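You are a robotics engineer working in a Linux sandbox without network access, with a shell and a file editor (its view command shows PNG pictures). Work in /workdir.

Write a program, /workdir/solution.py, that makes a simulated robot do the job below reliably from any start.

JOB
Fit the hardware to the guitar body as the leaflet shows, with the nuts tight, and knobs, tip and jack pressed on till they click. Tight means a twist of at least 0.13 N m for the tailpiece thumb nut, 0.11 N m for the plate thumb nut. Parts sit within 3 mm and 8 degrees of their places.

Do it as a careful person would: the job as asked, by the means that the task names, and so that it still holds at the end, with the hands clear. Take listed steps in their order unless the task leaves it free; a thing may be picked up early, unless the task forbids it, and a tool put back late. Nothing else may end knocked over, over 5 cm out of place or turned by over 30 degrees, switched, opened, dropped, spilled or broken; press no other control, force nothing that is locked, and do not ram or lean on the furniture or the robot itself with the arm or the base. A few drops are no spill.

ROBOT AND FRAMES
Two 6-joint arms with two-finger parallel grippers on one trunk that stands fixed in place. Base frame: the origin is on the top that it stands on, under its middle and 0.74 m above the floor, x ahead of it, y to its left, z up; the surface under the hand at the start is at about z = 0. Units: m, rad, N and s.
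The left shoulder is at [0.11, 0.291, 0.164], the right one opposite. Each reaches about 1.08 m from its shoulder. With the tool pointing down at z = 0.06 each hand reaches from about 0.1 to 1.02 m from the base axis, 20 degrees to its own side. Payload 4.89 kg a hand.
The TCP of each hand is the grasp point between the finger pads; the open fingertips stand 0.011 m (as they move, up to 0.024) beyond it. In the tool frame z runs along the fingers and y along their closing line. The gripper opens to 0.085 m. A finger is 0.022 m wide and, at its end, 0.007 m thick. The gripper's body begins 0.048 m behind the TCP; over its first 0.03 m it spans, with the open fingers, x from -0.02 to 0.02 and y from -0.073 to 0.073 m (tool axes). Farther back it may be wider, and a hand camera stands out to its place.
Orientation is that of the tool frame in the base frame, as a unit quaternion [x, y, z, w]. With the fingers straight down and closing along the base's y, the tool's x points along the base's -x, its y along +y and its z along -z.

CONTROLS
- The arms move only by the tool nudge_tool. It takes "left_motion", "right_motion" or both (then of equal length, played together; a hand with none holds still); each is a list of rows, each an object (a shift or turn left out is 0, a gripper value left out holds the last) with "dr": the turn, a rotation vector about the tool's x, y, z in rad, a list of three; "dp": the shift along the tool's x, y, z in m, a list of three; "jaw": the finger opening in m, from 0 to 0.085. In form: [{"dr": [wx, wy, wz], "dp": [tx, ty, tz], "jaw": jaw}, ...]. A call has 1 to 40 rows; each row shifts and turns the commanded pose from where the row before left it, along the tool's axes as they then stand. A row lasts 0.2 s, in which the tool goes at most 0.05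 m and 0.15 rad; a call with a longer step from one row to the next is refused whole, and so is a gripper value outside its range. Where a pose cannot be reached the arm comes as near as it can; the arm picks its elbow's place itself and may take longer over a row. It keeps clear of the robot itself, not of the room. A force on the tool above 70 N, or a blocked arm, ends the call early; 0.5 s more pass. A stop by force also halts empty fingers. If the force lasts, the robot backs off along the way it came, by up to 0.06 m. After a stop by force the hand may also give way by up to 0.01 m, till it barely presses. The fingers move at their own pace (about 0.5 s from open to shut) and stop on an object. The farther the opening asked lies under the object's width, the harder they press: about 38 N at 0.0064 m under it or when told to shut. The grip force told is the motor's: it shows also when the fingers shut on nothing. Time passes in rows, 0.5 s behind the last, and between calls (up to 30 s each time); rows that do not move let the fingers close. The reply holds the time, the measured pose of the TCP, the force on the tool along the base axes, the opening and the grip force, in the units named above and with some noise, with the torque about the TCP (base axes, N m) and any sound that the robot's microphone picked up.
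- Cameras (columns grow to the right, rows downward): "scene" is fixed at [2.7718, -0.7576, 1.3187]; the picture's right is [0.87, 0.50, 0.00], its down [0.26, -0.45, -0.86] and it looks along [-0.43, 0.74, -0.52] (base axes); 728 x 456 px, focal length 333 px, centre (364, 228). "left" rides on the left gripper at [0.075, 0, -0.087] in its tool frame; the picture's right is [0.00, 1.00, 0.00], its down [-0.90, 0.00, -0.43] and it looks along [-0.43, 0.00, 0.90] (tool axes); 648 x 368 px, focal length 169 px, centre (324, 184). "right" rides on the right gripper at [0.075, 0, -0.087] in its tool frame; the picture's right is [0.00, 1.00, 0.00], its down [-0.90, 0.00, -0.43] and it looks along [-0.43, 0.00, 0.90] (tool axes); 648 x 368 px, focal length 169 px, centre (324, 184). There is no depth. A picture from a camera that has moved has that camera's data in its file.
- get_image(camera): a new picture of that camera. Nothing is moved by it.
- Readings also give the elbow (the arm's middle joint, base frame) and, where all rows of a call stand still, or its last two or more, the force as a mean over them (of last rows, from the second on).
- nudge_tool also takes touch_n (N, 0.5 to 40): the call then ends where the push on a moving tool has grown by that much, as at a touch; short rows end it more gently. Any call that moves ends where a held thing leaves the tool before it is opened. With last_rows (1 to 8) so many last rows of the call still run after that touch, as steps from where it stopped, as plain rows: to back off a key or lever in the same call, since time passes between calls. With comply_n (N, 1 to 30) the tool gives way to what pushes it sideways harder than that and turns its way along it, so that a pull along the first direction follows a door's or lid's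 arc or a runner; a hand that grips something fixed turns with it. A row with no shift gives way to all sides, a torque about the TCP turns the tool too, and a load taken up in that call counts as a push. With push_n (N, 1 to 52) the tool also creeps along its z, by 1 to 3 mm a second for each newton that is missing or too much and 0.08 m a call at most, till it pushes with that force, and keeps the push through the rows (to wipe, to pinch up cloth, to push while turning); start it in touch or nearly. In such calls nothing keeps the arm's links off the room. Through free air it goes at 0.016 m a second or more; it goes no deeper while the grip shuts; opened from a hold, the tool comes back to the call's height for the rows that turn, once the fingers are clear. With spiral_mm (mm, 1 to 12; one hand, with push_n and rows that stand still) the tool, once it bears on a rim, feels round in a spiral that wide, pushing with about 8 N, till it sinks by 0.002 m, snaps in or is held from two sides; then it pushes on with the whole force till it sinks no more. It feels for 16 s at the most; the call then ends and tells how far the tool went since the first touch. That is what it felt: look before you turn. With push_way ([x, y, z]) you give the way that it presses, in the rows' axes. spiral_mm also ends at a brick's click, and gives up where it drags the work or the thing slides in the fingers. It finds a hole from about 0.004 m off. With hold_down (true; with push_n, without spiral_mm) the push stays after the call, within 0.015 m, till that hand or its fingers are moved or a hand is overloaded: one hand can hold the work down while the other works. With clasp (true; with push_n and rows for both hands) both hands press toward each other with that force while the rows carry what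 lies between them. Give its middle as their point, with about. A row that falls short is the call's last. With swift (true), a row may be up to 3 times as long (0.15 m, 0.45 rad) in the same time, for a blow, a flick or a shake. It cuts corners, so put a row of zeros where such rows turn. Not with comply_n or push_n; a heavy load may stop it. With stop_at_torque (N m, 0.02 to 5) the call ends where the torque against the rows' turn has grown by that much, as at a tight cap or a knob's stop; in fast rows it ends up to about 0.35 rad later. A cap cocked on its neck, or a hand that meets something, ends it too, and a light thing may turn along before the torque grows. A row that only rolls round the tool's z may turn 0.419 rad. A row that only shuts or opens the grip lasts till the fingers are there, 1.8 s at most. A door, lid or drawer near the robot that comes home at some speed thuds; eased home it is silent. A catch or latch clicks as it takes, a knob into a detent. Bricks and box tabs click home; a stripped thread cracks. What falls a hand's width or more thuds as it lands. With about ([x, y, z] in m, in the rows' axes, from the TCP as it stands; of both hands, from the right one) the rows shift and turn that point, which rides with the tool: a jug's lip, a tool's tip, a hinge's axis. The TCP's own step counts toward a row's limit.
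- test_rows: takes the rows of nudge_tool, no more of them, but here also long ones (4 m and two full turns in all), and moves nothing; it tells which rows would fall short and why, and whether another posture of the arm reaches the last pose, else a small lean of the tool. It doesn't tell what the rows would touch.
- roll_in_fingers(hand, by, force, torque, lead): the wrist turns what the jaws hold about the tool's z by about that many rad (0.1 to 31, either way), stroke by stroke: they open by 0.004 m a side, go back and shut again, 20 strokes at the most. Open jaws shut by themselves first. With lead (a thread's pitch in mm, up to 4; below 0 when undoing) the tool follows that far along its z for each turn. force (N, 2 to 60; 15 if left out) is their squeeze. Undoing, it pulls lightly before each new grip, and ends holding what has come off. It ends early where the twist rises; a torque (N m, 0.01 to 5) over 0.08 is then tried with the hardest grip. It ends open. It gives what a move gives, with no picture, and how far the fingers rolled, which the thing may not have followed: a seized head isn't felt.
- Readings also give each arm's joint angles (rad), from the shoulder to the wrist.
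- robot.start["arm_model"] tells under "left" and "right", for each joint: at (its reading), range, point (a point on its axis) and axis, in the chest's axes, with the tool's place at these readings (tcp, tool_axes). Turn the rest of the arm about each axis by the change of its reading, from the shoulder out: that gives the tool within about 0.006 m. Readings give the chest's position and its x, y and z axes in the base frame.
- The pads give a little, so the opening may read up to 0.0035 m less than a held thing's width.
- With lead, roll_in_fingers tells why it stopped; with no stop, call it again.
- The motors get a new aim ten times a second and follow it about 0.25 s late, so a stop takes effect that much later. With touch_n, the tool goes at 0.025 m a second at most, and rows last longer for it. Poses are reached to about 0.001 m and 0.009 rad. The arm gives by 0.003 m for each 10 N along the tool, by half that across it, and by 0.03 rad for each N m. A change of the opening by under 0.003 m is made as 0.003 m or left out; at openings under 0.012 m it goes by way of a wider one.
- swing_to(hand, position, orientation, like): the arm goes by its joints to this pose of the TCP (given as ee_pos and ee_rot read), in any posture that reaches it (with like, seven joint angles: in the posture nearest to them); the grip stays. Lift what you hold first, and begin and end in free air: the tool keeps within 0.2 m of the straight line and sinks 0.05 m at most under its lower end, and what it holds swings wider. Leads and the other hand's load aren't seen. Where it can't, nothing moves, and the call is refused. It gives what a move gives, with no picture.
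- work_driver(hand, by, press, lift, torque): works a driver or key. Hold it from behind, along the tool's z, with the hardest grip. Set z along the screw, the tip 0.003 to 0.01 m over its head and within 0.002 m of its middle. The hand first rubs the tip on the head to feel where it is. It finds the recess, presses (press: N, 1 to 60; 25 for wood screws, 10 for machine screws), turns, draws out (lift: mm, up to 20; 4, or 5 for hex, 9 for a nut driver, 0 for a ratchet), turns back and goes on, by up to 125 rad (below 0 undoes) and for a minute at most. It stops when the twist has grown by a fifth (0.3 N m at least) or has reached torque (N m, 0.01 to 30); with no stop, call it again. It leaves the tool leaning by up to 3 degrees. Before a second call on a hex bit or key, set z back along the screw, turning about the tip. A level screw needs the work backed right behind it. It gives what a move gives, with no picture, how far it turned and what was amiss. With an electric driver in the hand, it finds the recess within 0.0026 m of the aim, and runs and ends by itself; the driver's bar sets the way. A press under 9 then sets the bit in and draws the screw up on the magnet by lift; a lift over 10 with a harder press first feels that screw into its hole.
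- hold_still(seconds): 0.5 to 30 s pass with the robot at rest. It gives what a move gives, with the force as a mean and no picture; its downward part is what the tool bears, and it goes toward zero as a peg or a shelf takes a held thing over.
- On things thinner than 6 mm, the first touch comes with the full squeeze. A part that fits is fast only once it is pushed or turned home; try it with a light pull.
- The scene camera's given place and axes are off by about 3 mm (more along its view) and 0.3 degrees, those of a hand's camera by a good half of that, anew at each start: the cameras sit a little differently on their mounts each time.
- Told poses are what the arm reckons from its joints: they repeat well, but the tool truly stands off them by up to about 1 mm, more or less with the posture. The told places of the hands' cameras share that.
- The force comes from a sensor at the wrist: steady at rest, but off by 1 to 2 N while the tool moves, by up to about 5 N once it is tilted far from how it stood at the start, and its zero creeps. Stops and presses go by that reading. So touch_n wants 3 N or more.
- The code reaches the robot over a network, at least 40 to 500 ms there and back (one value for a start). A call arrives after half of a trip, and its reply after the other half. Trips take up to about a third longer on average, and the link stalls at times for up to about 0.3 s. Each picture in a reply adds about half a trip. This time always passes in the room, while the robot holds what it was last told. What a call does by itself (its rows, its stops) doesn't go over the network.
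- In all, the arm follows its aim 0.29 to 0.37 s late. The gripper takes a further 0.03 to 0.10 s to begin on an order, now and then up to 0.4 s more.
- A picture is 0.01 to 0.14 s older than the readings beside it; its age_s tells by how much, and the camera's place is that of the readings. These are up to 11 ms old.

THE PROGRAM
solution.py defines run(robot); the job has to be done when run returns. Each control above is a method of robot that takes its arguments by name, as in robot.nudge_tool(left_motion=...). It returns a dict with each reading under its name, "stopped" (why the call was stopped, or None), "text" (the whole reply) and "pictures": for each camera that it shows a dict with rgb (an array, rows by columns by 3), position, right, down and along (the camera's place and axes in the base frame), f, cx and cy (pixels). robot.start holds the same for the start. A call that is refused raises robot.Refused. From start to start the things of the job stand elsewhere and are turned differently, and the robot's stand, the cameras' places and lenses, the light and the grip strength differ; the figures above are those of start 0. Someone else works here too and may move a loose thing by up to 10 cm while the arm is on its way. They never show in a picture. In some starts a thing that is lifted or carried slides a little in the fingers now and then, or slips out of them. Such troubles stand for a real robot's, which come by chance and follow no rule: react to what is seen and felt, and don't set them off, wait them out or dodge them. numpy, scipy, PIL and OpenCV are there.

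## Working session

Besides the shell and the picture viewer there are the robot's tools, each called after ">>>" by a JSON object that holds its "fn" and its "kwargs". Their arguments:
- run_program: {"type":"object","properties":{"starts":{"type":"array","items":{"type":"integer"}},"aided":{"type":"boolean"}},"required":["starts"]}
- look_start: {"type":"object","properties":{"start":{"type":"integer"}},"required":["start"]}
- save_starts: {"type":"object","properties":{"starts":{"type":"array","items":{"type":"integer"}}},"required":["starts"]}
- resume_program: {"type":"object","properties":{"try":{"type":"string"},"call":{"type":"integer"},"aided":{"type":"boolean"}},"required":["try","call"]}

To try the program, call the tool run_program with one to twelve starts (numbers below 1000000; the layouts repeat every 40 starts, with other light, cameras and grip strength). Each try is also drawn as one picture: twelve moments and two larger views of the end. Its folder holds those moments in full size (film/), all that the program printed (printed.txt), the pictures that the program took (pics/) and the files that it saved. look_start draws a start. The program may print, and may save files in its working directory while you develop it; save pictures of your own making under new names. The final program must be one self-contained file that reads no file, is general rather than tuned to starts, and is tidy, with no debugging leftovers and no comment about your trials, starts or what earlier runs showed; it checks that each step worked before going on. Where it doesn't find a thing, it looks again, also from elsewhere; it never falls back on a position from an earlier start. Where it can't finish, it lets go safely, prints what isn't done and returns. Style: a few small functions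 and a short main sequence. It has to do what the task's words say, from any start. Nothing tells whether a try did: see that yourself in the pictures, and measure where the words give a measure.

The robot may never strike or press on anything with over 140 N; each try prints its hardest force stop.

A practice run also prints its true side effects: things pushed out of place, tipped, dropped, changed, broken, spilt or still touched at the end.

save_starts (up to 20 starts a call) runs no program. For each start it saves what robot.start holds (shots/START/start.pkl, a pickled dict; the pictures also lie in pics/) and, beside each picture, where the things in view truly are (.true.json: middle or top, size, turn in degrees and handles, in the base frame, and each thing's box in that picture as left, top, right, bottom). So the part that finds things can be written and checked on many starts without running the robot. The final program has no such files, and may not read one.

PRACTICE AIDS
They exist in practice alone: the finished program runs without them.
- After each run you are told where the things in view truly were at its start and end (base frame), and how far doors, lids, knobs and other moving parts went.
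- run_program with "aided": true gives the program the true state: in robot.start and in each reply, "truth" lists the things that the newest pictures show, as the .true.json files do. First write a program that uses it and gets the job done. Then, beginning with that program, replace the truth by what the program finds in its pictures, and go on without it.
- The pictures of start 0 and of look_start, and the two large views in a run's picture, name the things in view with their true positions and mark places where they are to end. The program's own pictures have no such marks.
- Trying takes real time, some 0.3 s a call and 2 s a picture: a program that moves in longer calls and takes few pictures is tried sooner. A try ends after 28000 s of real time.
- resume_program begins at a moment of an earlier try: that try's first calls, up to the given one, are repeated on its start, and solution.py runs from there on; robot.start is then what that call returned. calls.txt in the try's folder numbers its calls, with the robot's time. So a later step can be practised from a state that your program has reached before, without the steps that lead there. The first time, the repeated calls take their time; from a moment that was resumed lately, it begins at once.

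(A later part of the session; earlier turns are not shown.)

View /workdir/dev/v.png

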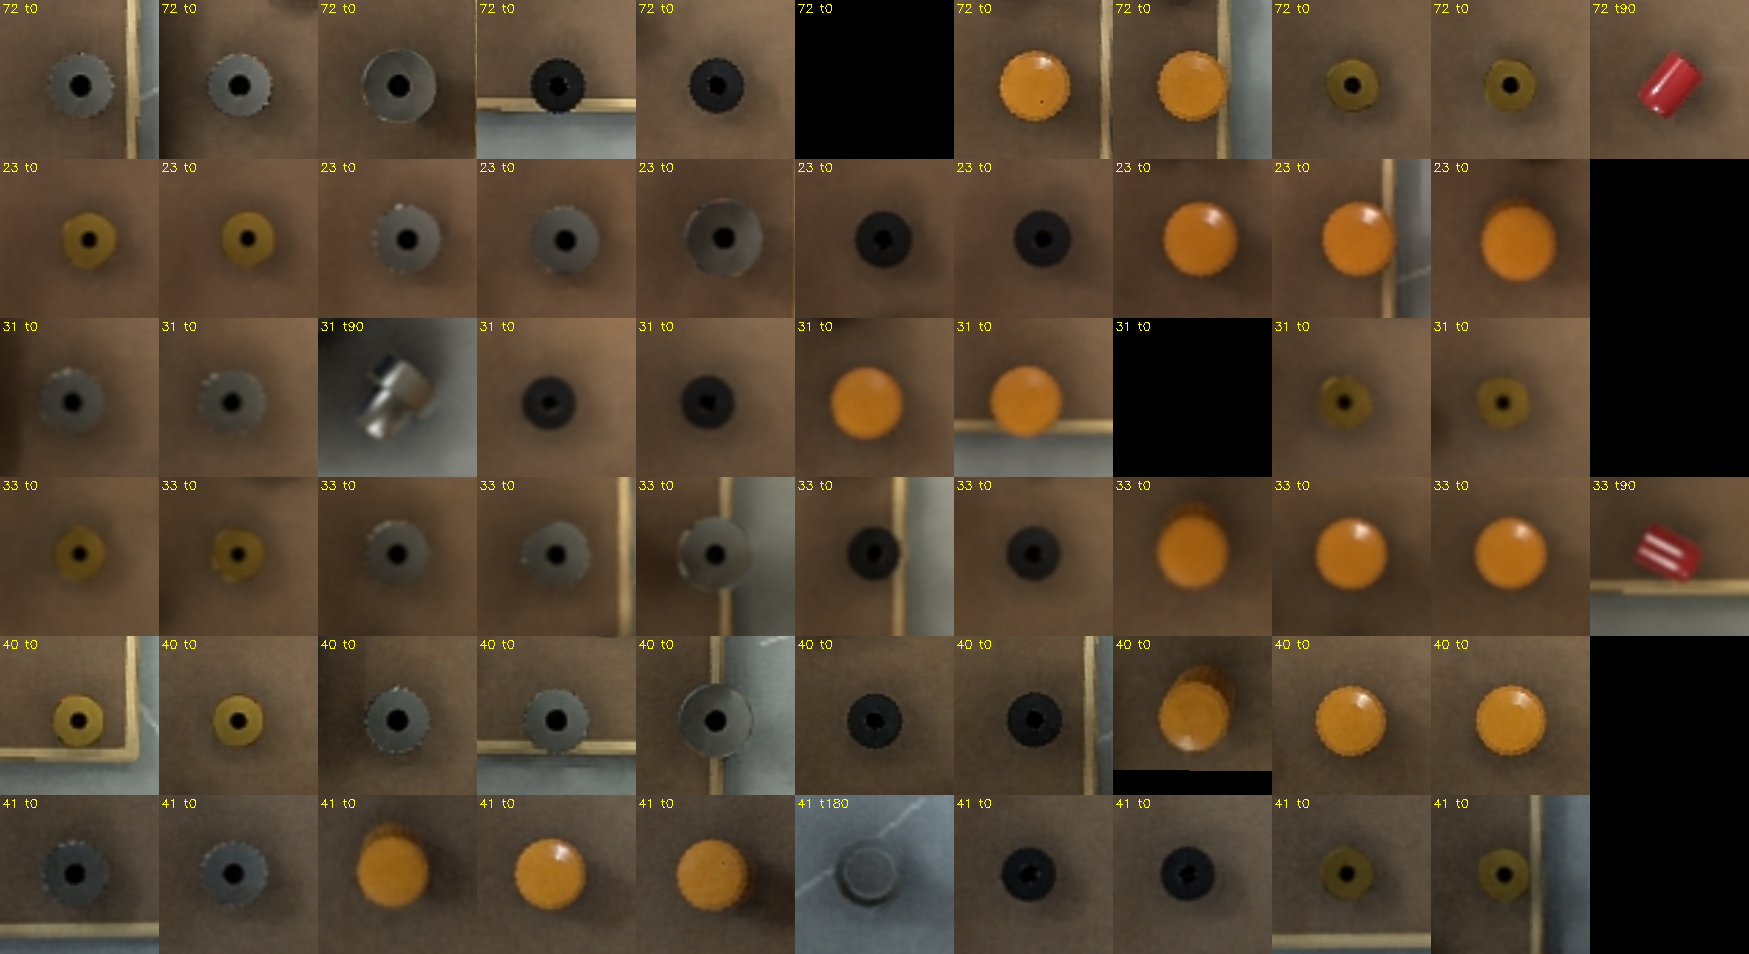

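```bash
cd /workdir; ls; ls src dev runs; cat build.py
```

```text
__pycache__
build.py
dev
devlib.py
mlib.py
pics
runs
shots
sol.py
solution.py
src
start0
vlib.py
dev:
012_start24.pkl
012_start32.pkl
012_start33.pkl
body_blue.npy
bundle.py
bundle2.py
leaflet.png
m0.png
m1.png
m2.png
m3.png
m4.png
mont.py
mosaic.py
outline.py
outline2.py
show.py
state_a.pkl
studs.py
summ.py
summ.txt
t1.py
t2.py
t3.py
t4.py
t5.py
t6.py
v.png

runs:
002_start1
004_start0
005_start0
006_start0
007_start0
008_start0
009_start0
010_start1
010_start10
010_start25
010_start5
011_start0
012_start24
012_start32
012_start33
013_start40
013_start41
013_start72
015_start14
015_start23
015_start25
015_start31
015_start33
015_start34
015_start38
015_start40
015_start41
015_start45
015_start50
015_start51
016_start160

src:
a_core.py
b_arm.py
c_body.py
e_bench.py
import glob,sys
open('/workdir/sol.py','w').write(''.join(open(f).read() for f in sorted(glob.glob('/workdir/src/*.py'))))
```

```bash
cd /workdir; cat src/a_core.py src/b_arm.py
```

```text
"""Fits the hardware to the guitar body, in the order of the leaflet."""
import cv2
import numpy as np
from scipy.interpolate import CubicSpline
from scipy.spatial.transform import Rotation

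MM = 0.001
X, Y, Z = np.eye(3)
DOWN = np.diag([-1.0, 1.0, -1.0])


class Trouble(Exception):
    """A step did not work."""


# ---------------------------------------------------------------- geometry

def rot(vector):
    return Rotation.from_rotvec(vector).as_matrix()


def rotvec(matrix):
    return Rotation.from_matrix(matrix).as_rotvec()


def wrap(angle):
    return (angle + np.pi) % (2 * np.pi) - np.pi


def unit(vectors):
    return vectors / np.linalg.norm(vectors, axis=-1, keepdims=True)


def twist_and_lean(matrix):
    """Splits a rotation into a turn about the vertical and the lean that follows it."""
    quat = Rotation.from_matrix(matrix).as_quat()
    twist = wrap(2 * np.arctan2(quat[2], quat[3]))
    return twist, rotvec(matrix @ rot(-twist * Z))


class Pose:
    def __init__(self, p=(0, 0, 0), R=np.eye(3)):
        self.p, self.R = np.array(p, float), np.array(R, float)

    def __matmul__(self, other):
        if isinstance(other, Pose):
            return Pose(self @ other.p, self.R @ other.R)
        return np.asarray(other) @ self.R.T + self.p

    def __add__(self, shift):
        return Pose(self.p + shift, self.R)

    def inv(self):
        return Pose(-self.p @ self.R, self.R.T)

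    def at_height(self, z):
        return Pose([*self.p[:2], z], self.R)

    @property
    def yaw(self):
        return np.arctan2(self.R[1, 0], self.R[0, 0])


def level(p, yaw=0.0):
    return Pose(p, rot(yaw * Z))


def pointing_down(p, yaw=0.0):
    """A tool pose; the fingers close across the direction yaw, and the camera is behind."""
    return Pose(p, rot(yaw * Z) @ DOWN)


class Outline:
    """Edge points with their outward normals."""

    def __init__(self, points, normals):
        self.points, self.normals = np.array(points, float), np.array(normals, float)

    def __add__(self, other):
        return Outline(np.vstack([self.points, other.points]), np.vstack([self.normals, other.normals]))

    def __neg__(self):
        return Outline(self.points, -self.normals)

    def moved(self, pose):
        return Outline(pose @ self.points, self.normals @ pose.R.T)


def line(start, end, normal, spacing):
    count = max(2, int(round(np.linalg.norm(np.subtract(end, start)) / spacing)) + 1)
    return Outline(np.linspace(start, end, count), [normal] * count)


def rectangle(centre, half_x, half_y, spacing, corner=3 * MM):
    """The four sides without their corners."""
    sides = [line(centre + s * a * half_a - b * (half_b - corner), centre + s * a * half_a + b * (half_b - corner),
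                  s * a, spacing)
             for a, b, half_a, half_b in ((X, Y, half_x, half_y), (Y, X, half_y, half_x)) for s in (1, -1)]
    return sum(sides[1:], sides[0])


def circle(centre, radius, count=24):
    angles = np.arange(count) * 2 * np.pi / count
    normals = np.column_stack([np.cos(angles), np.sin(angles), np.zeros(count)])
    return Outline(centre + radius * normals, normals)


# ---------------------------------------------------------------- pictures

CLEAR_ROWS = 196    # the fingers show below this row of a hand camera


class View:
    """A picture of a hand camera, with the camera's pose corrected for its mount."""

    def __init__(self, picture, mount):
        self.rgb = picture['rgb'].astype(np.float32)
        axes = np.column_stack([picture['right'], picture['down'], picture['along']])
        self.told = Pose(picture['position'], rot(rotvec(axes)))
        self.camera = self.told @ mount
        self.f, self.centre = picture['f'], np.array([picture['cx'], picture['cy']]) - 0.5
        self.rows = CLEAR_ROWS

    def pixels(self, points, camera=None):
        local = (camera or self.camera).inv() @ points
        return self.centre + self.f * local[..., :2] / np.maximum(local[..., 2:], MM)

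    def read(self, image, pixels):
        """The image's values at a 2-D array of pixels; NaN where the picture shows nothing."""
        pixels = pixels.astype(np.float32)
        values = cv2.remap(image[:self.rows], pixels, None, cv2.INTER_LINEAR, borderValue=[np.nan] * 4)
        return values.reshape(*pixels.shape[:2], -1)

    def plan(self, image, grid):
        """The image as it lies on a grid of points."""
        return self.read(image, self.pixels(grid))


def blueness(view):
    return view.rgb[..., 2] - view.rgb[..., 0]


def brightness(view):
    return 60 * np.log(view.rgb.mean(axis=2) + 10)


def grid(centre, half_x, half_y, cell):
    xs, ys = (np.arange(-round(h / cell), round(h / cell) + 1) * cell for h in (half_x, half_y))
    return np.stack(np.meshgrid(xs, ys, [0.0], indexing='ij'), -1)[:, :, 0] + centre


def scan(view, image, outline, places, yaws, contrast):
    """The level pose, among a grid of places and some yaws, at which the image falls most surely across the outline."""
    cell = places[1, 0, 0] - places[0, 0, 0]
    pad = int(np.linalg.norm(outline.points[:, :2], axis=1).max() / cell) + 4
    rows, columns = places.shape[:2]
    wide = grid(places.mean(axis=(0, 1)), (rows // 2 + pad) * cell, (columns // 2 + pad) * cell, cell)
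    slopes = {}
    for z in set(outline.points[:, 2]):
        slope = np.stack(np.gradient(view.plan(image, wide + z * Z)[..., 0]), -1)
        slopes[z] = np.nan_to_num(slope / np.hypot(np.linalg.norm(slope, axis=-1, keepdims=True), contrast))
    best = (-np.inf, None)
    for yaw in yaws:
        turned, score = outline.moved(level(np.zeros(3), yaw)), 0
        for point, normal, z in zip(turned.points, turned.normals, outline.points[:, 2]):
            i, j = pad + np.round(point[:2] / cell).astype(int)
            score = score - slopes[z][i:i + rows, j:j + columns] @ normal[:2]
        if score.max() > best[0]:
            best = (score.max(), level(places.reshape(-1, 3)[score.argmax()], yaw))
    return best[1]


def find_edges(view, image, outline, camera, reach, contrast):
    """Where, within reach pixels of each point, the image falls most steeply outwards (changes most, if in colour)."""
    at = view.pixels(outline.points, camera)
    outward = view.pixels(outline.points + MM * outline.normals, camera) - at
    way = unit(outward + 1e-9)
    steps = np.arange(-reach - 1, reach + 1.01, 0.25)
    profile = view.read(image, at[:, None] + steps[:, None] * way[:, None])
    fall = profile[:, :-8] - profile[:, 8:]
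    fall = np.nan_to_num(fall[..., 0] if fall.shape[2] == 1 else np.linalg.norm(fall, axis=2))
    peak = fall.argmax(axis=1)
    top = fall.max(axis=1)
    weight = np.maximum(fall - 0.6 * top[:, None], 0) * (abs(np.arange(fall.shape[1]) - peak[:, None]) <= 5)
    offset = weight @ steps[4:-4] / (weight.sum(axis=1) + 1e-9)
    seen = np.isfinite(profile).all(axis=(1, 2))
    found = seen & (top > contrast) & (peak > 0) & (peak < fall.shape[1] - 1)
    return seen, found, at + offset[:, None] * way


def match(views, channel, outline, pose, play, reaches, contrast, mount_play=(0,) * 6):
    """Moves a pose (and the camera's mount) till the outline lies on the edges in the views.

    play gives how far each of x, y, z and the turns about them may be off.
    Returns the pose, the share of the visible outline that was met, and the change to the mount.
    """
    play = np.concatenate([play, mount_play])
    free = play > 0
    images = [cv2.GaussianBlur(channel(view), (0, 0), 0.6) for view in views]

    def unpack(values):
        change = np.zeros(12)
        change[free] = values * play[free]
        return Pose(pose.p + change[:3], rot(change[3:6]) @ pose.R), Pose(change[6:9], rot(change[9:]))

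    def misses(values, edges):
        placed, mount = unpack(values)
        lying = outline.moved(placed)
        along = np.cross(lying.normals, placed.R[:, 2])
        result = []
        for view, (_, found, pixels) in zip(views, edges):
            at = view.pixels(lying.points[found], view.camera @ mount)
            way = unit(view.pixels(lying.points[found] + MM * along[found], view.camera @ mount) - at + 1e-9)
            gap = at - pixels[found]
            result.append(way[:, 0] * gap[:, 1] - way[:, 1] * gap[:, 0])
        return np.concatenate(result)

    values = np.zeros(free.sum())
    for reach in reaches:
        placed, mount = unpack(values)
        edges = [find_edges(view, image, outline.moved(placed), view.camera @ mount, reach, contrast)
                 for view, image in zip(views, images)]
        for _ in range(4):
            miss = misses(values, edges)
            slopes = np.column_stack([misses(values + 0.01 * e, edges) - miss for e in np.eye(len(values))]) / 0.01
            weighted = slopes.T / (1 + (miss / (0.2 * reach)) ** 2) / 0.4 ** 2
            values = values - np.linalg.solve(weighted @ slopes + np.eye(len(values)), weighted @ miss + values)
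    share = (abs(misses(values, edges)) < 0.7).sum() / max(sum(seen.sum() for seen, _, _ in edges), 8)
    placed, mount = unpack(values)
    return placed, share, mount


# ---------------------------------------------------------------- arms

UPPER_ARM, FOREARM, SHOULDER_Z, SIDE_STEP, WRIST, HAND = 0.425, 0.392, 0.164, 0.134, 0.1, 0.242
CAMERA = np.array([0.075, 0, -0.087])
OPEN = 0.085


def finger_tips(opening):
    """How far the fingertips stand beyond the TCP."""
    return np.interp(opening, [0, 0.02, 0.035, 0.05, 0.06, 0.085], [0.024, 0.0242, 0.0233, 0.021, 0.0189, 0.011])


class Arm:
    def __init__(self, robot, side):
        self.robot, self.side = robot, side
        self.inward = -1 if side == 'left' else 1
        self.base = np.array([*robot.start['arm_model'][side]['point'][0][:2], SHOULDER_Z])
        self.mount = Pose()
        self.take(robot.start)

    def take(self, reply):
        def value(name):
            return np.array(reply[f'{self.side}_{name}'])
        self.pose = Pose(value('ee_pos'), Rotation.from_quat(value('ee_rot')).as_matrix())
        self.force, self.torque, self.opening = value('contact_force'), value('torque'), value('width')
        self.joints = value('joint angles')
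        self.stopped, self.text = reply['stopped'], reply['text']

    def nudge(self, rows, **options):
        for first in range(0, len(rows), 40):
            self.take(self.robot.nudge_tool(**{f'{self.side}_motion': rows[first:first + 40]}, **options))
            if self.stopped:
                break

    def look(self):
        return View(self.robot.get_image(camera=self.side)['pictures'][self.side], self.mount)

    def bearing(self, pose):
        """The direction in which the arm stretches out to a pose."""
        x, y = (pose @ (-HAND * Z) - self.base)[:2]
        return np.arctan2(y, x) - self.inward * np.arcsin(min(SIDE_STEP / np.hypot(x, y), 1))

    def wrist_turn(self, pose):
        return wrap(twist_and_lean(pose.R @ DOWN)[0] - self.bearing(pose))

    def balls(self, pose):
        """Centres and radii of balls that cover arm and hand at a pose; None if it is out of reach."""
        bearing = self.bearing(pose)
        ahead = rot(bearing * Z) @ X
        aside = self.inward * np.cross(Z, ahead)
        head = pose @ (-HAND * Z)
        wrist = head - WRIST * unit(np.cross(pose.R[:, 2], np.cross(Z, ahead))) - SIDE_STEP * aside
        span = np.linalg.norm(wrist - self.base)
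        if not 0.15 < span < UPPER_ARM + FOREARM - 0.015 or abs(self.wrist_turn(pose)) > 2.9:
            return None
        rise = (np.arctan2((wrist - self.base)[2], (wrist - self.base) @ ahead)
                + np.arccos((span ** 2 + UPPER_ARM ** 2 - FOREARM ** 2) / (2 * span * UPPER_ARM)))
        elbow = self.base + UPPER_ARM * (np.cos(rise) * ahead + np.sin(rise) * Z)
        links = [(self.base + SIDE_STEP * aside, elbow + SIDE_STEP * aside, 0.054), (elbow, wrist, 0.045),
                 (wrist, wrist + SIDE_STEP * aside, 0.045), (head, pose @ (-0.11 * Z), 0.045),
                 (pose @ [0, -0.055, -0.065], pose @ [0, 0.055, -0.065], 0.022),
                 (pose @ (CAMERA - 0.02 * Y - 0.01 * Z), pose @ (CAMERA + 0.02 * Y - 0.01 * Z), 0.025)]
        return (np.vstack([np.linspace(a, b, 20) for a, b, _ in links]), np.repeat([r for _, _, r in links], 20))

    def path(self, start, goal, step):
        """Poses on the straight way to a goal; the wrist turns the way round that its stops allow."""
        (twist, lean), (_, end_lean) = twist_and_lean(start.R @ DOWN), twist_and_lean(goal.R @ DOWN)
        spin = self.wrist_turn(goal) - self.wrist_turn(start) + wrap(self.bearing(goal) - self.bearing(start))
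        count = int(max(np.linalg.norm(goal.p - start.p) / step, (abs(spin) + np.linalg.norm(end_lean - lean)) / 0.14))
        return [Pose(start.p + t * (goal.p - start.p), rot(lean + t * (end_lean - lean)) @ rot((twist + t * spin) * Z) @ DOWN)
                for t in np.linspace(0, 1, count + 2)[1:]]

    def go(self, *goals, jaw=None, step=0.045, **options):
        poses = [self.pose]
        for goal in goals:
            poses += self.path(poses[-1], goal, step)
        rows = [{'dp': (a.inv() @ b.p).tolist(), 'dr': rotvec(a.R.T @ b.R).tolist()} for a, b in zip(poses, poses[1:])]
        if jaw is not None:
            rows[0]['jaw'] = float(jaw)
        self.nudge(rows, **options)

    def jaw(self, opening):
        self.nudge([{'jaw': float(np.clip(opening, 0, OPEN))}])

    def elbow_up(self, goal):
        """Swings an arm that stands bent over backwards into the usual posture."""
        if abs(wrap(self.inward * self.joints[0] - self.bearing(self.pose))) < 0.3:
            return
        self.go(pointing_down([*self.base[:2] + [0.026, -0.22 * self.inward], 0.42]))
        shoulder = self.inward * self.bearing(goal)
        like = [shoulder, -0.3, 0, 1.7, 1.4, np.pi / 2, -self.inward * self.wrist_turn(goal)]
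        self.take(self.robot.swing_to(hand=self.side, position=goal.p.tolist(), like=like,
                                      orientation=Rotation.from_matrix(goal.R).as_quat().tolist()))
```

```bash
cd /workdir; cat src/c_body.py src/e_bench.py; cat devlib.py; cat solution.py
```

```text
# ---------------------------------------------------------------- the guitar body and the leaflet

# Body frame: on the top face in the middle of the bridge pickup's cavity, x towards the tail.
BODY_TOP = 0.0435
BODY_RIM = np.array([
    (-191.8, -32.7), (-201.6, -48.0), (-230.0, -82.7), (-251.4, -107.9), (-250.9, -120.6), (-238.7, -130.7),
    (-217.5, -134.1), (-169.5, -129.4), (-128.3, -122.0), (-104.7, -121.9), (-75.0, -124.9), (-17.5, -141.1),
    (16.5, -152.7), (50.8, -164.1), (77.9, -166.0), (110.8, -162.3), (144.5, -149.5), (167.3, -129.9),
    (176.8, -118.2), (185.6, -105.8), (194.4, -86.7), (200.4, -63.2), (202.3, -42.2), (202.5, -12.2),
    (202.8, 20.8), (196.5, 83.3), (171.9, 127.8), (137.4, 156.2), (111.5, 163.6), (69.6, 164.5), (43.3, 158.5),
    (1.6, 141.8), (-20.7, 126.6), (-43.3, 119.3), (-64.3, 119.2), (-82.0, 122.1), (-107.6, 130.8),
    (-137.0, 126.8), (-149.8, 114.3), (-153.2, 90.6), (-154.7, 72.6), (-155.5, 57.7), (-158.5, 36.7)]) * MM


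def mm(*values):
    return np.array(values) * MM


def body_outline():
    """The edges of the blue top face that no part ever covers."""
    lengths = np.cumsum([0, *np.linalg.norm(np.diff(BODY_RIM, axis=0), axis=1)])
    curve = CubicSpline(lengths, np.column_stack([BODY_RIM, np.zeros(len(BODY_RIM))]))
    along = np.arange(0, lengths[-1], 10 * MM)
    neck_pocket = (line(mm(-124.3, -23, 0), mm(-124.3, 23, 0), -X, 7 * MM)
                   + line(mm(-150, 27.9, 0), mm(-129, 27.9, 0), -Y, 7 * MM)
                   + line(mm(-175, -27.9, 0), mm(-129, -27.9, 0), Y, 7 * MM))
    return Outline(curve(along), np.cross(unit(curve(along, 1)), Z)) + neck_pocket


BODY_OUTLINE = body_outline()
CAVITIES = {'cream pickup': -rectangle(mm(-86, 0, 0), 18.05 * MM, 43.5 * MM, 6 * MM),
            'black pickup': -rectangle(mm(0, 0, 0), 18.05 * MM, 43.5 * MM, 6 * MM),
            'control plate': -rectangle(mm(76.1, 96.9, 0), 57.75 * MM, 12.27 * MM, 6 * MM),
            'jack': -circle(mm(151, -75.2, 0), 6.8 * MM, 12)}
SLIDE = (0.02, 0.02, 0, 0, 0, 0.1)      # the play of a thing that lies flat at a known height


def spot_body(view, outline):
    """The body's pose from a picture that shows most of it, or None."""
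    places = grid([0.6, 0.25, BODY_TOP], 0.3, 0.45, 4 * MM)
    blue = np.nan_to_num(view.plan(blueness(view) / (view.rgb.sum(axis=2) + 30), places)[..., 0]) > 0.15
    density = cv2.GaussianBlur(blue.astype(np.float32), (0, 0), 20)
    middle = places.reshape(-1, 3)[density.argmax()]
    pose = scan(view, cv2.GaussianBlur(blueness(view), (0, 0), 1.5), outline, grid(middle, 0.1, 0.1, 4 * MM),
                np.radians(np.arange(0, 360, 3)), 4)
    pose, share, _ = match([view], blueness, outline, pose, SLIDE, (5, 3, 2), 10)
    return pose if share > 0.5 else None


# Leaflet frame: on the bench under the middle of the top edge, x towards the reader.
LEAFLET_LEAN, LEAFLET_HALF, LEAFLET_LENGTH = np.radians(29.5), 0.213, 0.303
LEAFLET_FACE = Pose([0, 0, 0.264], rot((np.pi / 2 - LEAFLET_LEAN) * Y))     # x down the sheet, z out of it


def spot_leaflet(view):
    """The leaflet's pose, or None: a bright top edge over a dark title, on a sheet full of print."""
    light = brightness(view)
    ink = np.minimum(cv2.morphologyEx(light, cv2.MORPH_BLACKHAT, np.ones((9, 9))) / 30, 1)
    glint = np.minimum(cv2.morphologyEx(light, cv2.MORPH_TOPHAT, np.ones((5, 5))) / 15, 1)
    ink, glint = cv2.GaussianBlur(ink, (0, 0), 1.5), cv2.GaussianBlur(glint, (0, 0), 0.8)
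    across, title = np.linspace(-0.2, 0.2, 21), np.linspace(-0.195, 0.158, 21)
    cues = [(glint, 0, across, 1), (ink, 0, across, -1), (ink, -0.01, across, -1), (ink, 0.016, title, 1),
            (ink, 0.026, title, 1), (ink, 0.02, [-0.195, -0.185, 0.148, 0.158], 0.5),
            (ink, 0.02, [-0.212, -0.209, 0.172, 0.18, 0.19, 0.2], -0.7),
            (glint, 0, [-0.208, -0.2, 0.2, 0.208], 0.3), (glint, 0, [-0.23, -0.222, 0.222, 0.23], -0.3)]

    def score(places, yaw):
        total = 0
        for image, down, sideways, weight in cues:
            points = level(np.zeros(3), yaw) @ LEAFLET_FACE @ np.array([[down, y, 0] for y in sideways])
            total += weight * np.nan_to_num(view.plan(image, places.reshape(-1, 1, 3) + points)).mean(axis=(1, 2))
        return total

    pose = level([0.22, 0.17, 0])
    for places, yaws in ((grid(0, 0.15, 0.33, 4 * MM)[:, ::2], np.arange(-24, 25, 1.5)),
                         (grid(0, 0.012, 0.08, 1.5 * MM)[:, ::2], np.arange(-2.5, 2.6, 0.5))):
        places, yaws = places + pose.p, pose.yaw + np.radians(yaws)
        scores = np.array([score(places, yaw) for yaw in yaws])
        turn, place = np.unravel_index(scores.argmax(), scores.shape)
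        pose = level(places.reshape(-1, 3)[place], yaws[turn])
    pose.score = scores.max()
    return pose if scores.max() > 0.9 else None


def gap_to_leaflet(balls, leaflet):
    centres, radii = balls
    local = (leaflet @ LEAFLET_FACE).inv() @ centres
    nearest = np.clip(local, [0, -LEAFLET_HALF, -4 * MM], [LEAFLET_LENGTH, LEAFLET_HALF, 0])
    return (np.linalg.norm(local - nearest, axis=1) - radii).min()


# ---------------------------------------------------------------- the bench

TRAVEL_Z = {'left': 0.14, 'right': 0.2}
REST = {'left': pointing_down([0.42, 0.62, 0.4]), 'right': pointing_down([0.45, -0.7, 0.4], -0.5)}
LEAFLET_GRIP = LEAFLET_FACE @ Pose([0.015, -0.11, -0.002], np.column_stack([-Y, -Z, X]))


class Bench:
    """The two arms, and what is known about the things on the bench."""

    def __init__(self, robot):
        self.left, self.right = Arm(robot, 'left'), Arm(robot, 'right')
        self.body = self.leaflet = self.leaflet_home = None
        self.fitted = []

    def can_reach(self, arm, pose, leaflet=None):
        balls = arm.balls(pose)
        return balls is not None and gap_to_leaflet(balls, leaflet or self.leaflet) > 0.008

    def travel(self, arm, goal, jaw=None):
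        """Up, across and down to a pose."""
        height = TRAVEL_Z[arm.side]
        way = [goal]
        if np.linalg.norm((goal.p - arm.pose.p)[:2]) > 0.01 or abs(wrap(goal.yaw - arm.pose.yaw)) > 0.1:
            way = [pose.at_height(height) for pose in (arm.pose, goal) if pose.p[2] < height - 0.01] + way
        arm.go(*way, jaw=jaw)
        if arm.stopped:
            raise Trouble(f'the {arm.side} arm was stopped: {arm.stopped}')

    def rest(self, arm):
        self.travel(arm, REST[arm.side])

    def clear_start(self):
        for arm in (self.right, self.left):
            arm.go(arm.pose.at_height(0.42), jaw=OPEN)
            arm.elbow_up(REST[arm.side])
            arm.go(REST[arm.side])

    # The leaflet stands in the way of the left upper arm, so it is slid aside for a while.

    def find_leaflet(self):
        """Looks till the leaflet is seen from straight ahead."""
        y = self.leaflet.p[1] if self.leaflet else 0.22
        for other_y in (0.35, 0.1, 0.28, 0.16, 0.05):
            y = max(y, 0.06)
            self.travel(self.left, Pose([0.42, y, 0.4], rot(0.3 * Y) @ DOWN), jaw=OPEN)
            seen = spot_leaflet(self.left.look())
            if seen and abs(seen.p[1] - y) < 0.08:
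                self.leaflet, self.leaflet_home = seen, self.leaflet_home or seen
                return
            y = seen.p[1] if seen else other_y
        raise Trouble('the leaflet was not found')

    def slide_leaflet(self, goal):
        arm = self.left
        self.rest(self.right)
        for _ in range(3):
            self.find_leaflet()
            if np.linalg.norm(self.leaflet.p - goal.p) < 0.015 and abs(self.leaflet.yaw - goal.yaw) < 0.1:
                return
            grip, put = self.leaflet @ LEAFLET_GRIP, goal @ LEAFLET_GRIP
            back = Pose(-0.07 * Z)
            arm.go(pointing_down(grip.p + [0.08, 0, 0.13], np.pi / 2), grip @ back, jaw=0.06)
            arm.go(grip, step=0.02)
            arm.jaw(0)
            if arm.opening > 1.5 * MM:
                put = put + (arm.pose.p - grip.p)
                arm.go(arm.pose + 6 * MM * Z, put + 6 * MM * Z, put, step=0.016)
                self.leaflet = goal
            arm.jaw(0.06)
            arm.go(arm.pose @ back, pointing_down(arm.pose.p + [0.08, 0, 0.13], np.pi / 2))
        raise Trouble('the leaflet could not be slid')

    def make_room(self, arm, poses):
        """Slides the leaflet, if need be, by the least way that lets the arm take all these poses."""
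        if all(self.can_reach(arm, pose) for pose in poses):
            return
        places = [self.leaflet_home + shift * Y for shift in np.arange(-0.4, 0.2, 0.01)]
        for place in sorted(places, key=lambda place: abs(place.p[1] - self.leaflet.p[1])):
            if place.p[1] > 0 and all(self.can_reach(arm, pose, place + slack * Y)
                                      for pose in poses for slack in (-0.015, 0.015)):
                return self.slide_leaflet(place)
        raise Trouble('a place is out of reach')

    def body_edges(self):
        return sum((edges for name, edges in CAVITIES.items() if name not in self.fitted), BODY_OUTLINE)

    def find_body(self):
        for x, y in ((0.6, 0.24), (0.55, 0.36), (0.55, 0.12)):
            self.travel(self.left, pointing_down([x, y, 0.36]))
            self.body = spot_body(self.left.look(), self.body_edges())
            if self.body:
                return
        raise Trouble('the guitar body was not found')

    def calibrate(self):
        """Works out how the left camera sits on its mount from views of the body's cavities."""
        views = []
        for x, y, z, turn in ((0.03, 0.01, 0.1, -90), (0.03, 0.03, 0.06, -180), (0.03, 0.04, 0.1, -45),
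                              (0.0, 0.03, 0.06, 0), (0.03, 0.06, 0.06, 50), (0.03, 0.02, 0.05, -90)):
            self.travel(self.left, pointing_down(self.body @ [x, y, z], self.body.yaw + np.radians(turn)))
            views.append(self.left.look())
        self.body, share, mount = match(views, blueness, self.body_edges(), self.body, SLIDE, (7, 4, 2, 2), 12,
                                        (0.002, 0.002, 0.003, 0.004, 0.004, 0.004))
        if share > 0.8:
            self.left.mount = self.left.mount @ mount
        return share > 0.8
import sys,pickle; sys.path.insert(0,'/workdir')
import numpy as np, sol
from sol import *
np.set_printoptions(suppress=True,precision=4,linewidth=220)
import re
def short(t):
    t=re.sub(r'stopped in row (\d+) \(\w+ hand\): the force on the tool changed by as much as was asked.*',r'TOUCH r\1',t)
    t=re.sub(r'stopped in row (\d+) \(\w+ hand\): the force on the tool passed its limit at (\d+) N.*',r'FORCE \2 r\1',t)
    return t
class Spy:
    """wraps robot: logs calls, keeps pictures and truth"""
    def __init__(s,robot,verbose=True):
        s.robot=robot; s.start=robot.start; s.Refused=robot.Refused; s.shots=[]; s.truth={}; s.tag=''; s.last=robot.start; s.verbose=verbose; s.log=open('log.txt','w'); s.n=0
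        s.note(robot.start)
    def note(s,r):
        for t in r.get('truth') or []:
            l=s.truth.setdefault(t['name'],[]); 
            l[:]=[x for x in l if np.linalg.norm(np.subtract(x['centre'],t['centre']))>0.008]+[t]
    def __getattr__(s,name):
        def f(**k):
            r=getattr(s.robot,name)(**k); s.n+=1
            if name=='get_image':
                h=k['camera']; d=dict(r['pictures'][h]); d.update(hand=h,name=s.tag,truth=r.get('truth'),n=s.n)
                if h!='scene': d.update(p=s.last[h+'_ee_pos'],quat=s.last[h+'_ee_rot'],w=s.last[h+'_width'])
                s.shots.append(d); s.note(r); print(s.n,'picture',len(s.shots)-1,h,s.tag,file=s.log)
            elif name!='test_rows':
                s.last=r; h=k.get('hand') or ('right' if 'right_motion' in k else 'left')
                extra=[l for l in r['text'].split('\n') if l and not l.startswith(('time','left_','right_','chest','left joints','right joints'))]
                R=Rotation.from_quat(r[h+'_ee_rot']).as_matrix(); tw,le=twist_and_lean(R@DOWN)
                opts={a:(round(b,3) if isinstance(b,float) else b) for a,b in k.items() if not a.endswith('motion') and a not in('hand','like','position','orientation')}
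                print(s.n,f"t{r['time']:.0f}",name[:5],h[0],(np.array(r[h+'_ee_pos'])*1e3).round(1),f'{np.degrees(tw):.1f}',*([np.degrees(le[:2]).round(1)] if np.abs(le).max()>0.008 else []),'f',np.array(r[h+'_contact_force']),*(['tq',np.array(r[h+'_torque'])] if np.abs(r[h+'_torque']).max()>0.25 else []),f"w{r[h+'_width']*1e3:.1f} g{r[h+'_grip_force']:.0f}",opts or '',short(r['stopped'] or ''),[short(e) for e in extra if not e.startswith('stops so far') and e!=r['stopped']] or '',file=s.log,flush=True)
            return r
        return f
    def say(s,*a): print('#',*a,file=s.log,flush=True)
    def save(s,**k): pickle.dump(dict(shots=s.shots,truth=s.truth,**k),open('data.pkl','wb'))
def dump(B,name):
    pickle.dump({k:v for k,v in B.__dict__.items() if k not in('left','right')}|{'mount':B.left.mount},open(f'/workdir/dev/state_{name}.pkl','wb'))
def load(B,name):
    d=pickle.load(open(f'/workdir/dev/state_{name}.pkl','rb')); B.left.mount=d.pop('mount'); B.__dict__.update(d)
import sys; sys.path.insert(0,'/workdir')
from devlib import *
def run(robot):
    S=Spy(robot); B=Bench(S); L,R=B.left,B.right
    try:
        B.clear_start(); B.find_leaflet(); B.find_body(); S.say('calib',B.calibrate(),B.body.p,B.leaflet.p,B.leaflet.yaw); dump(B,'a')
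        def touch(u,v,h,w,depth=0.012,**k):
            B.travel(L,pointing_down(B.body@mm(u,v,h)+(finger_tips(w)+0.006)*Z,0),jaw=w)
            L.go(L.pose+(-depth*Z),**k); S.say('touch',u,v,w,'tcp-top',round((L.pose.p[2]-BODY_TOP)*1e3,2),'f',L.force[2])
        for w in (0.085,0.06,0.05,0.035,0.02,0.012,0): touch(20,-100,0,w,step=0.0012,touch_n=3)
        touch(20,-100,0,0,step=0.003,touch_n=3); touch(20,-100,0,0,step=0.01,touch_n=3); touch(20,-100,0,0,depth=0,push_n=5); touch(20,-100,0,0,depth=0,push_n=15)
        touch(0,0,-10,0,depth=0.03,step=0.0012,touch_n=3); touch(46,37,22,0,depth=.025,step=0.0012,touch_n=3); touch(95,41,26,0,step=0.0012,touch_n=3); touch(0,97,18,0,depth=.025,step=0.0012,touch_n=3)
        B.rest(L)
    except Trouble as e: print('TROUBLE',e)
    finally: S.save()
```

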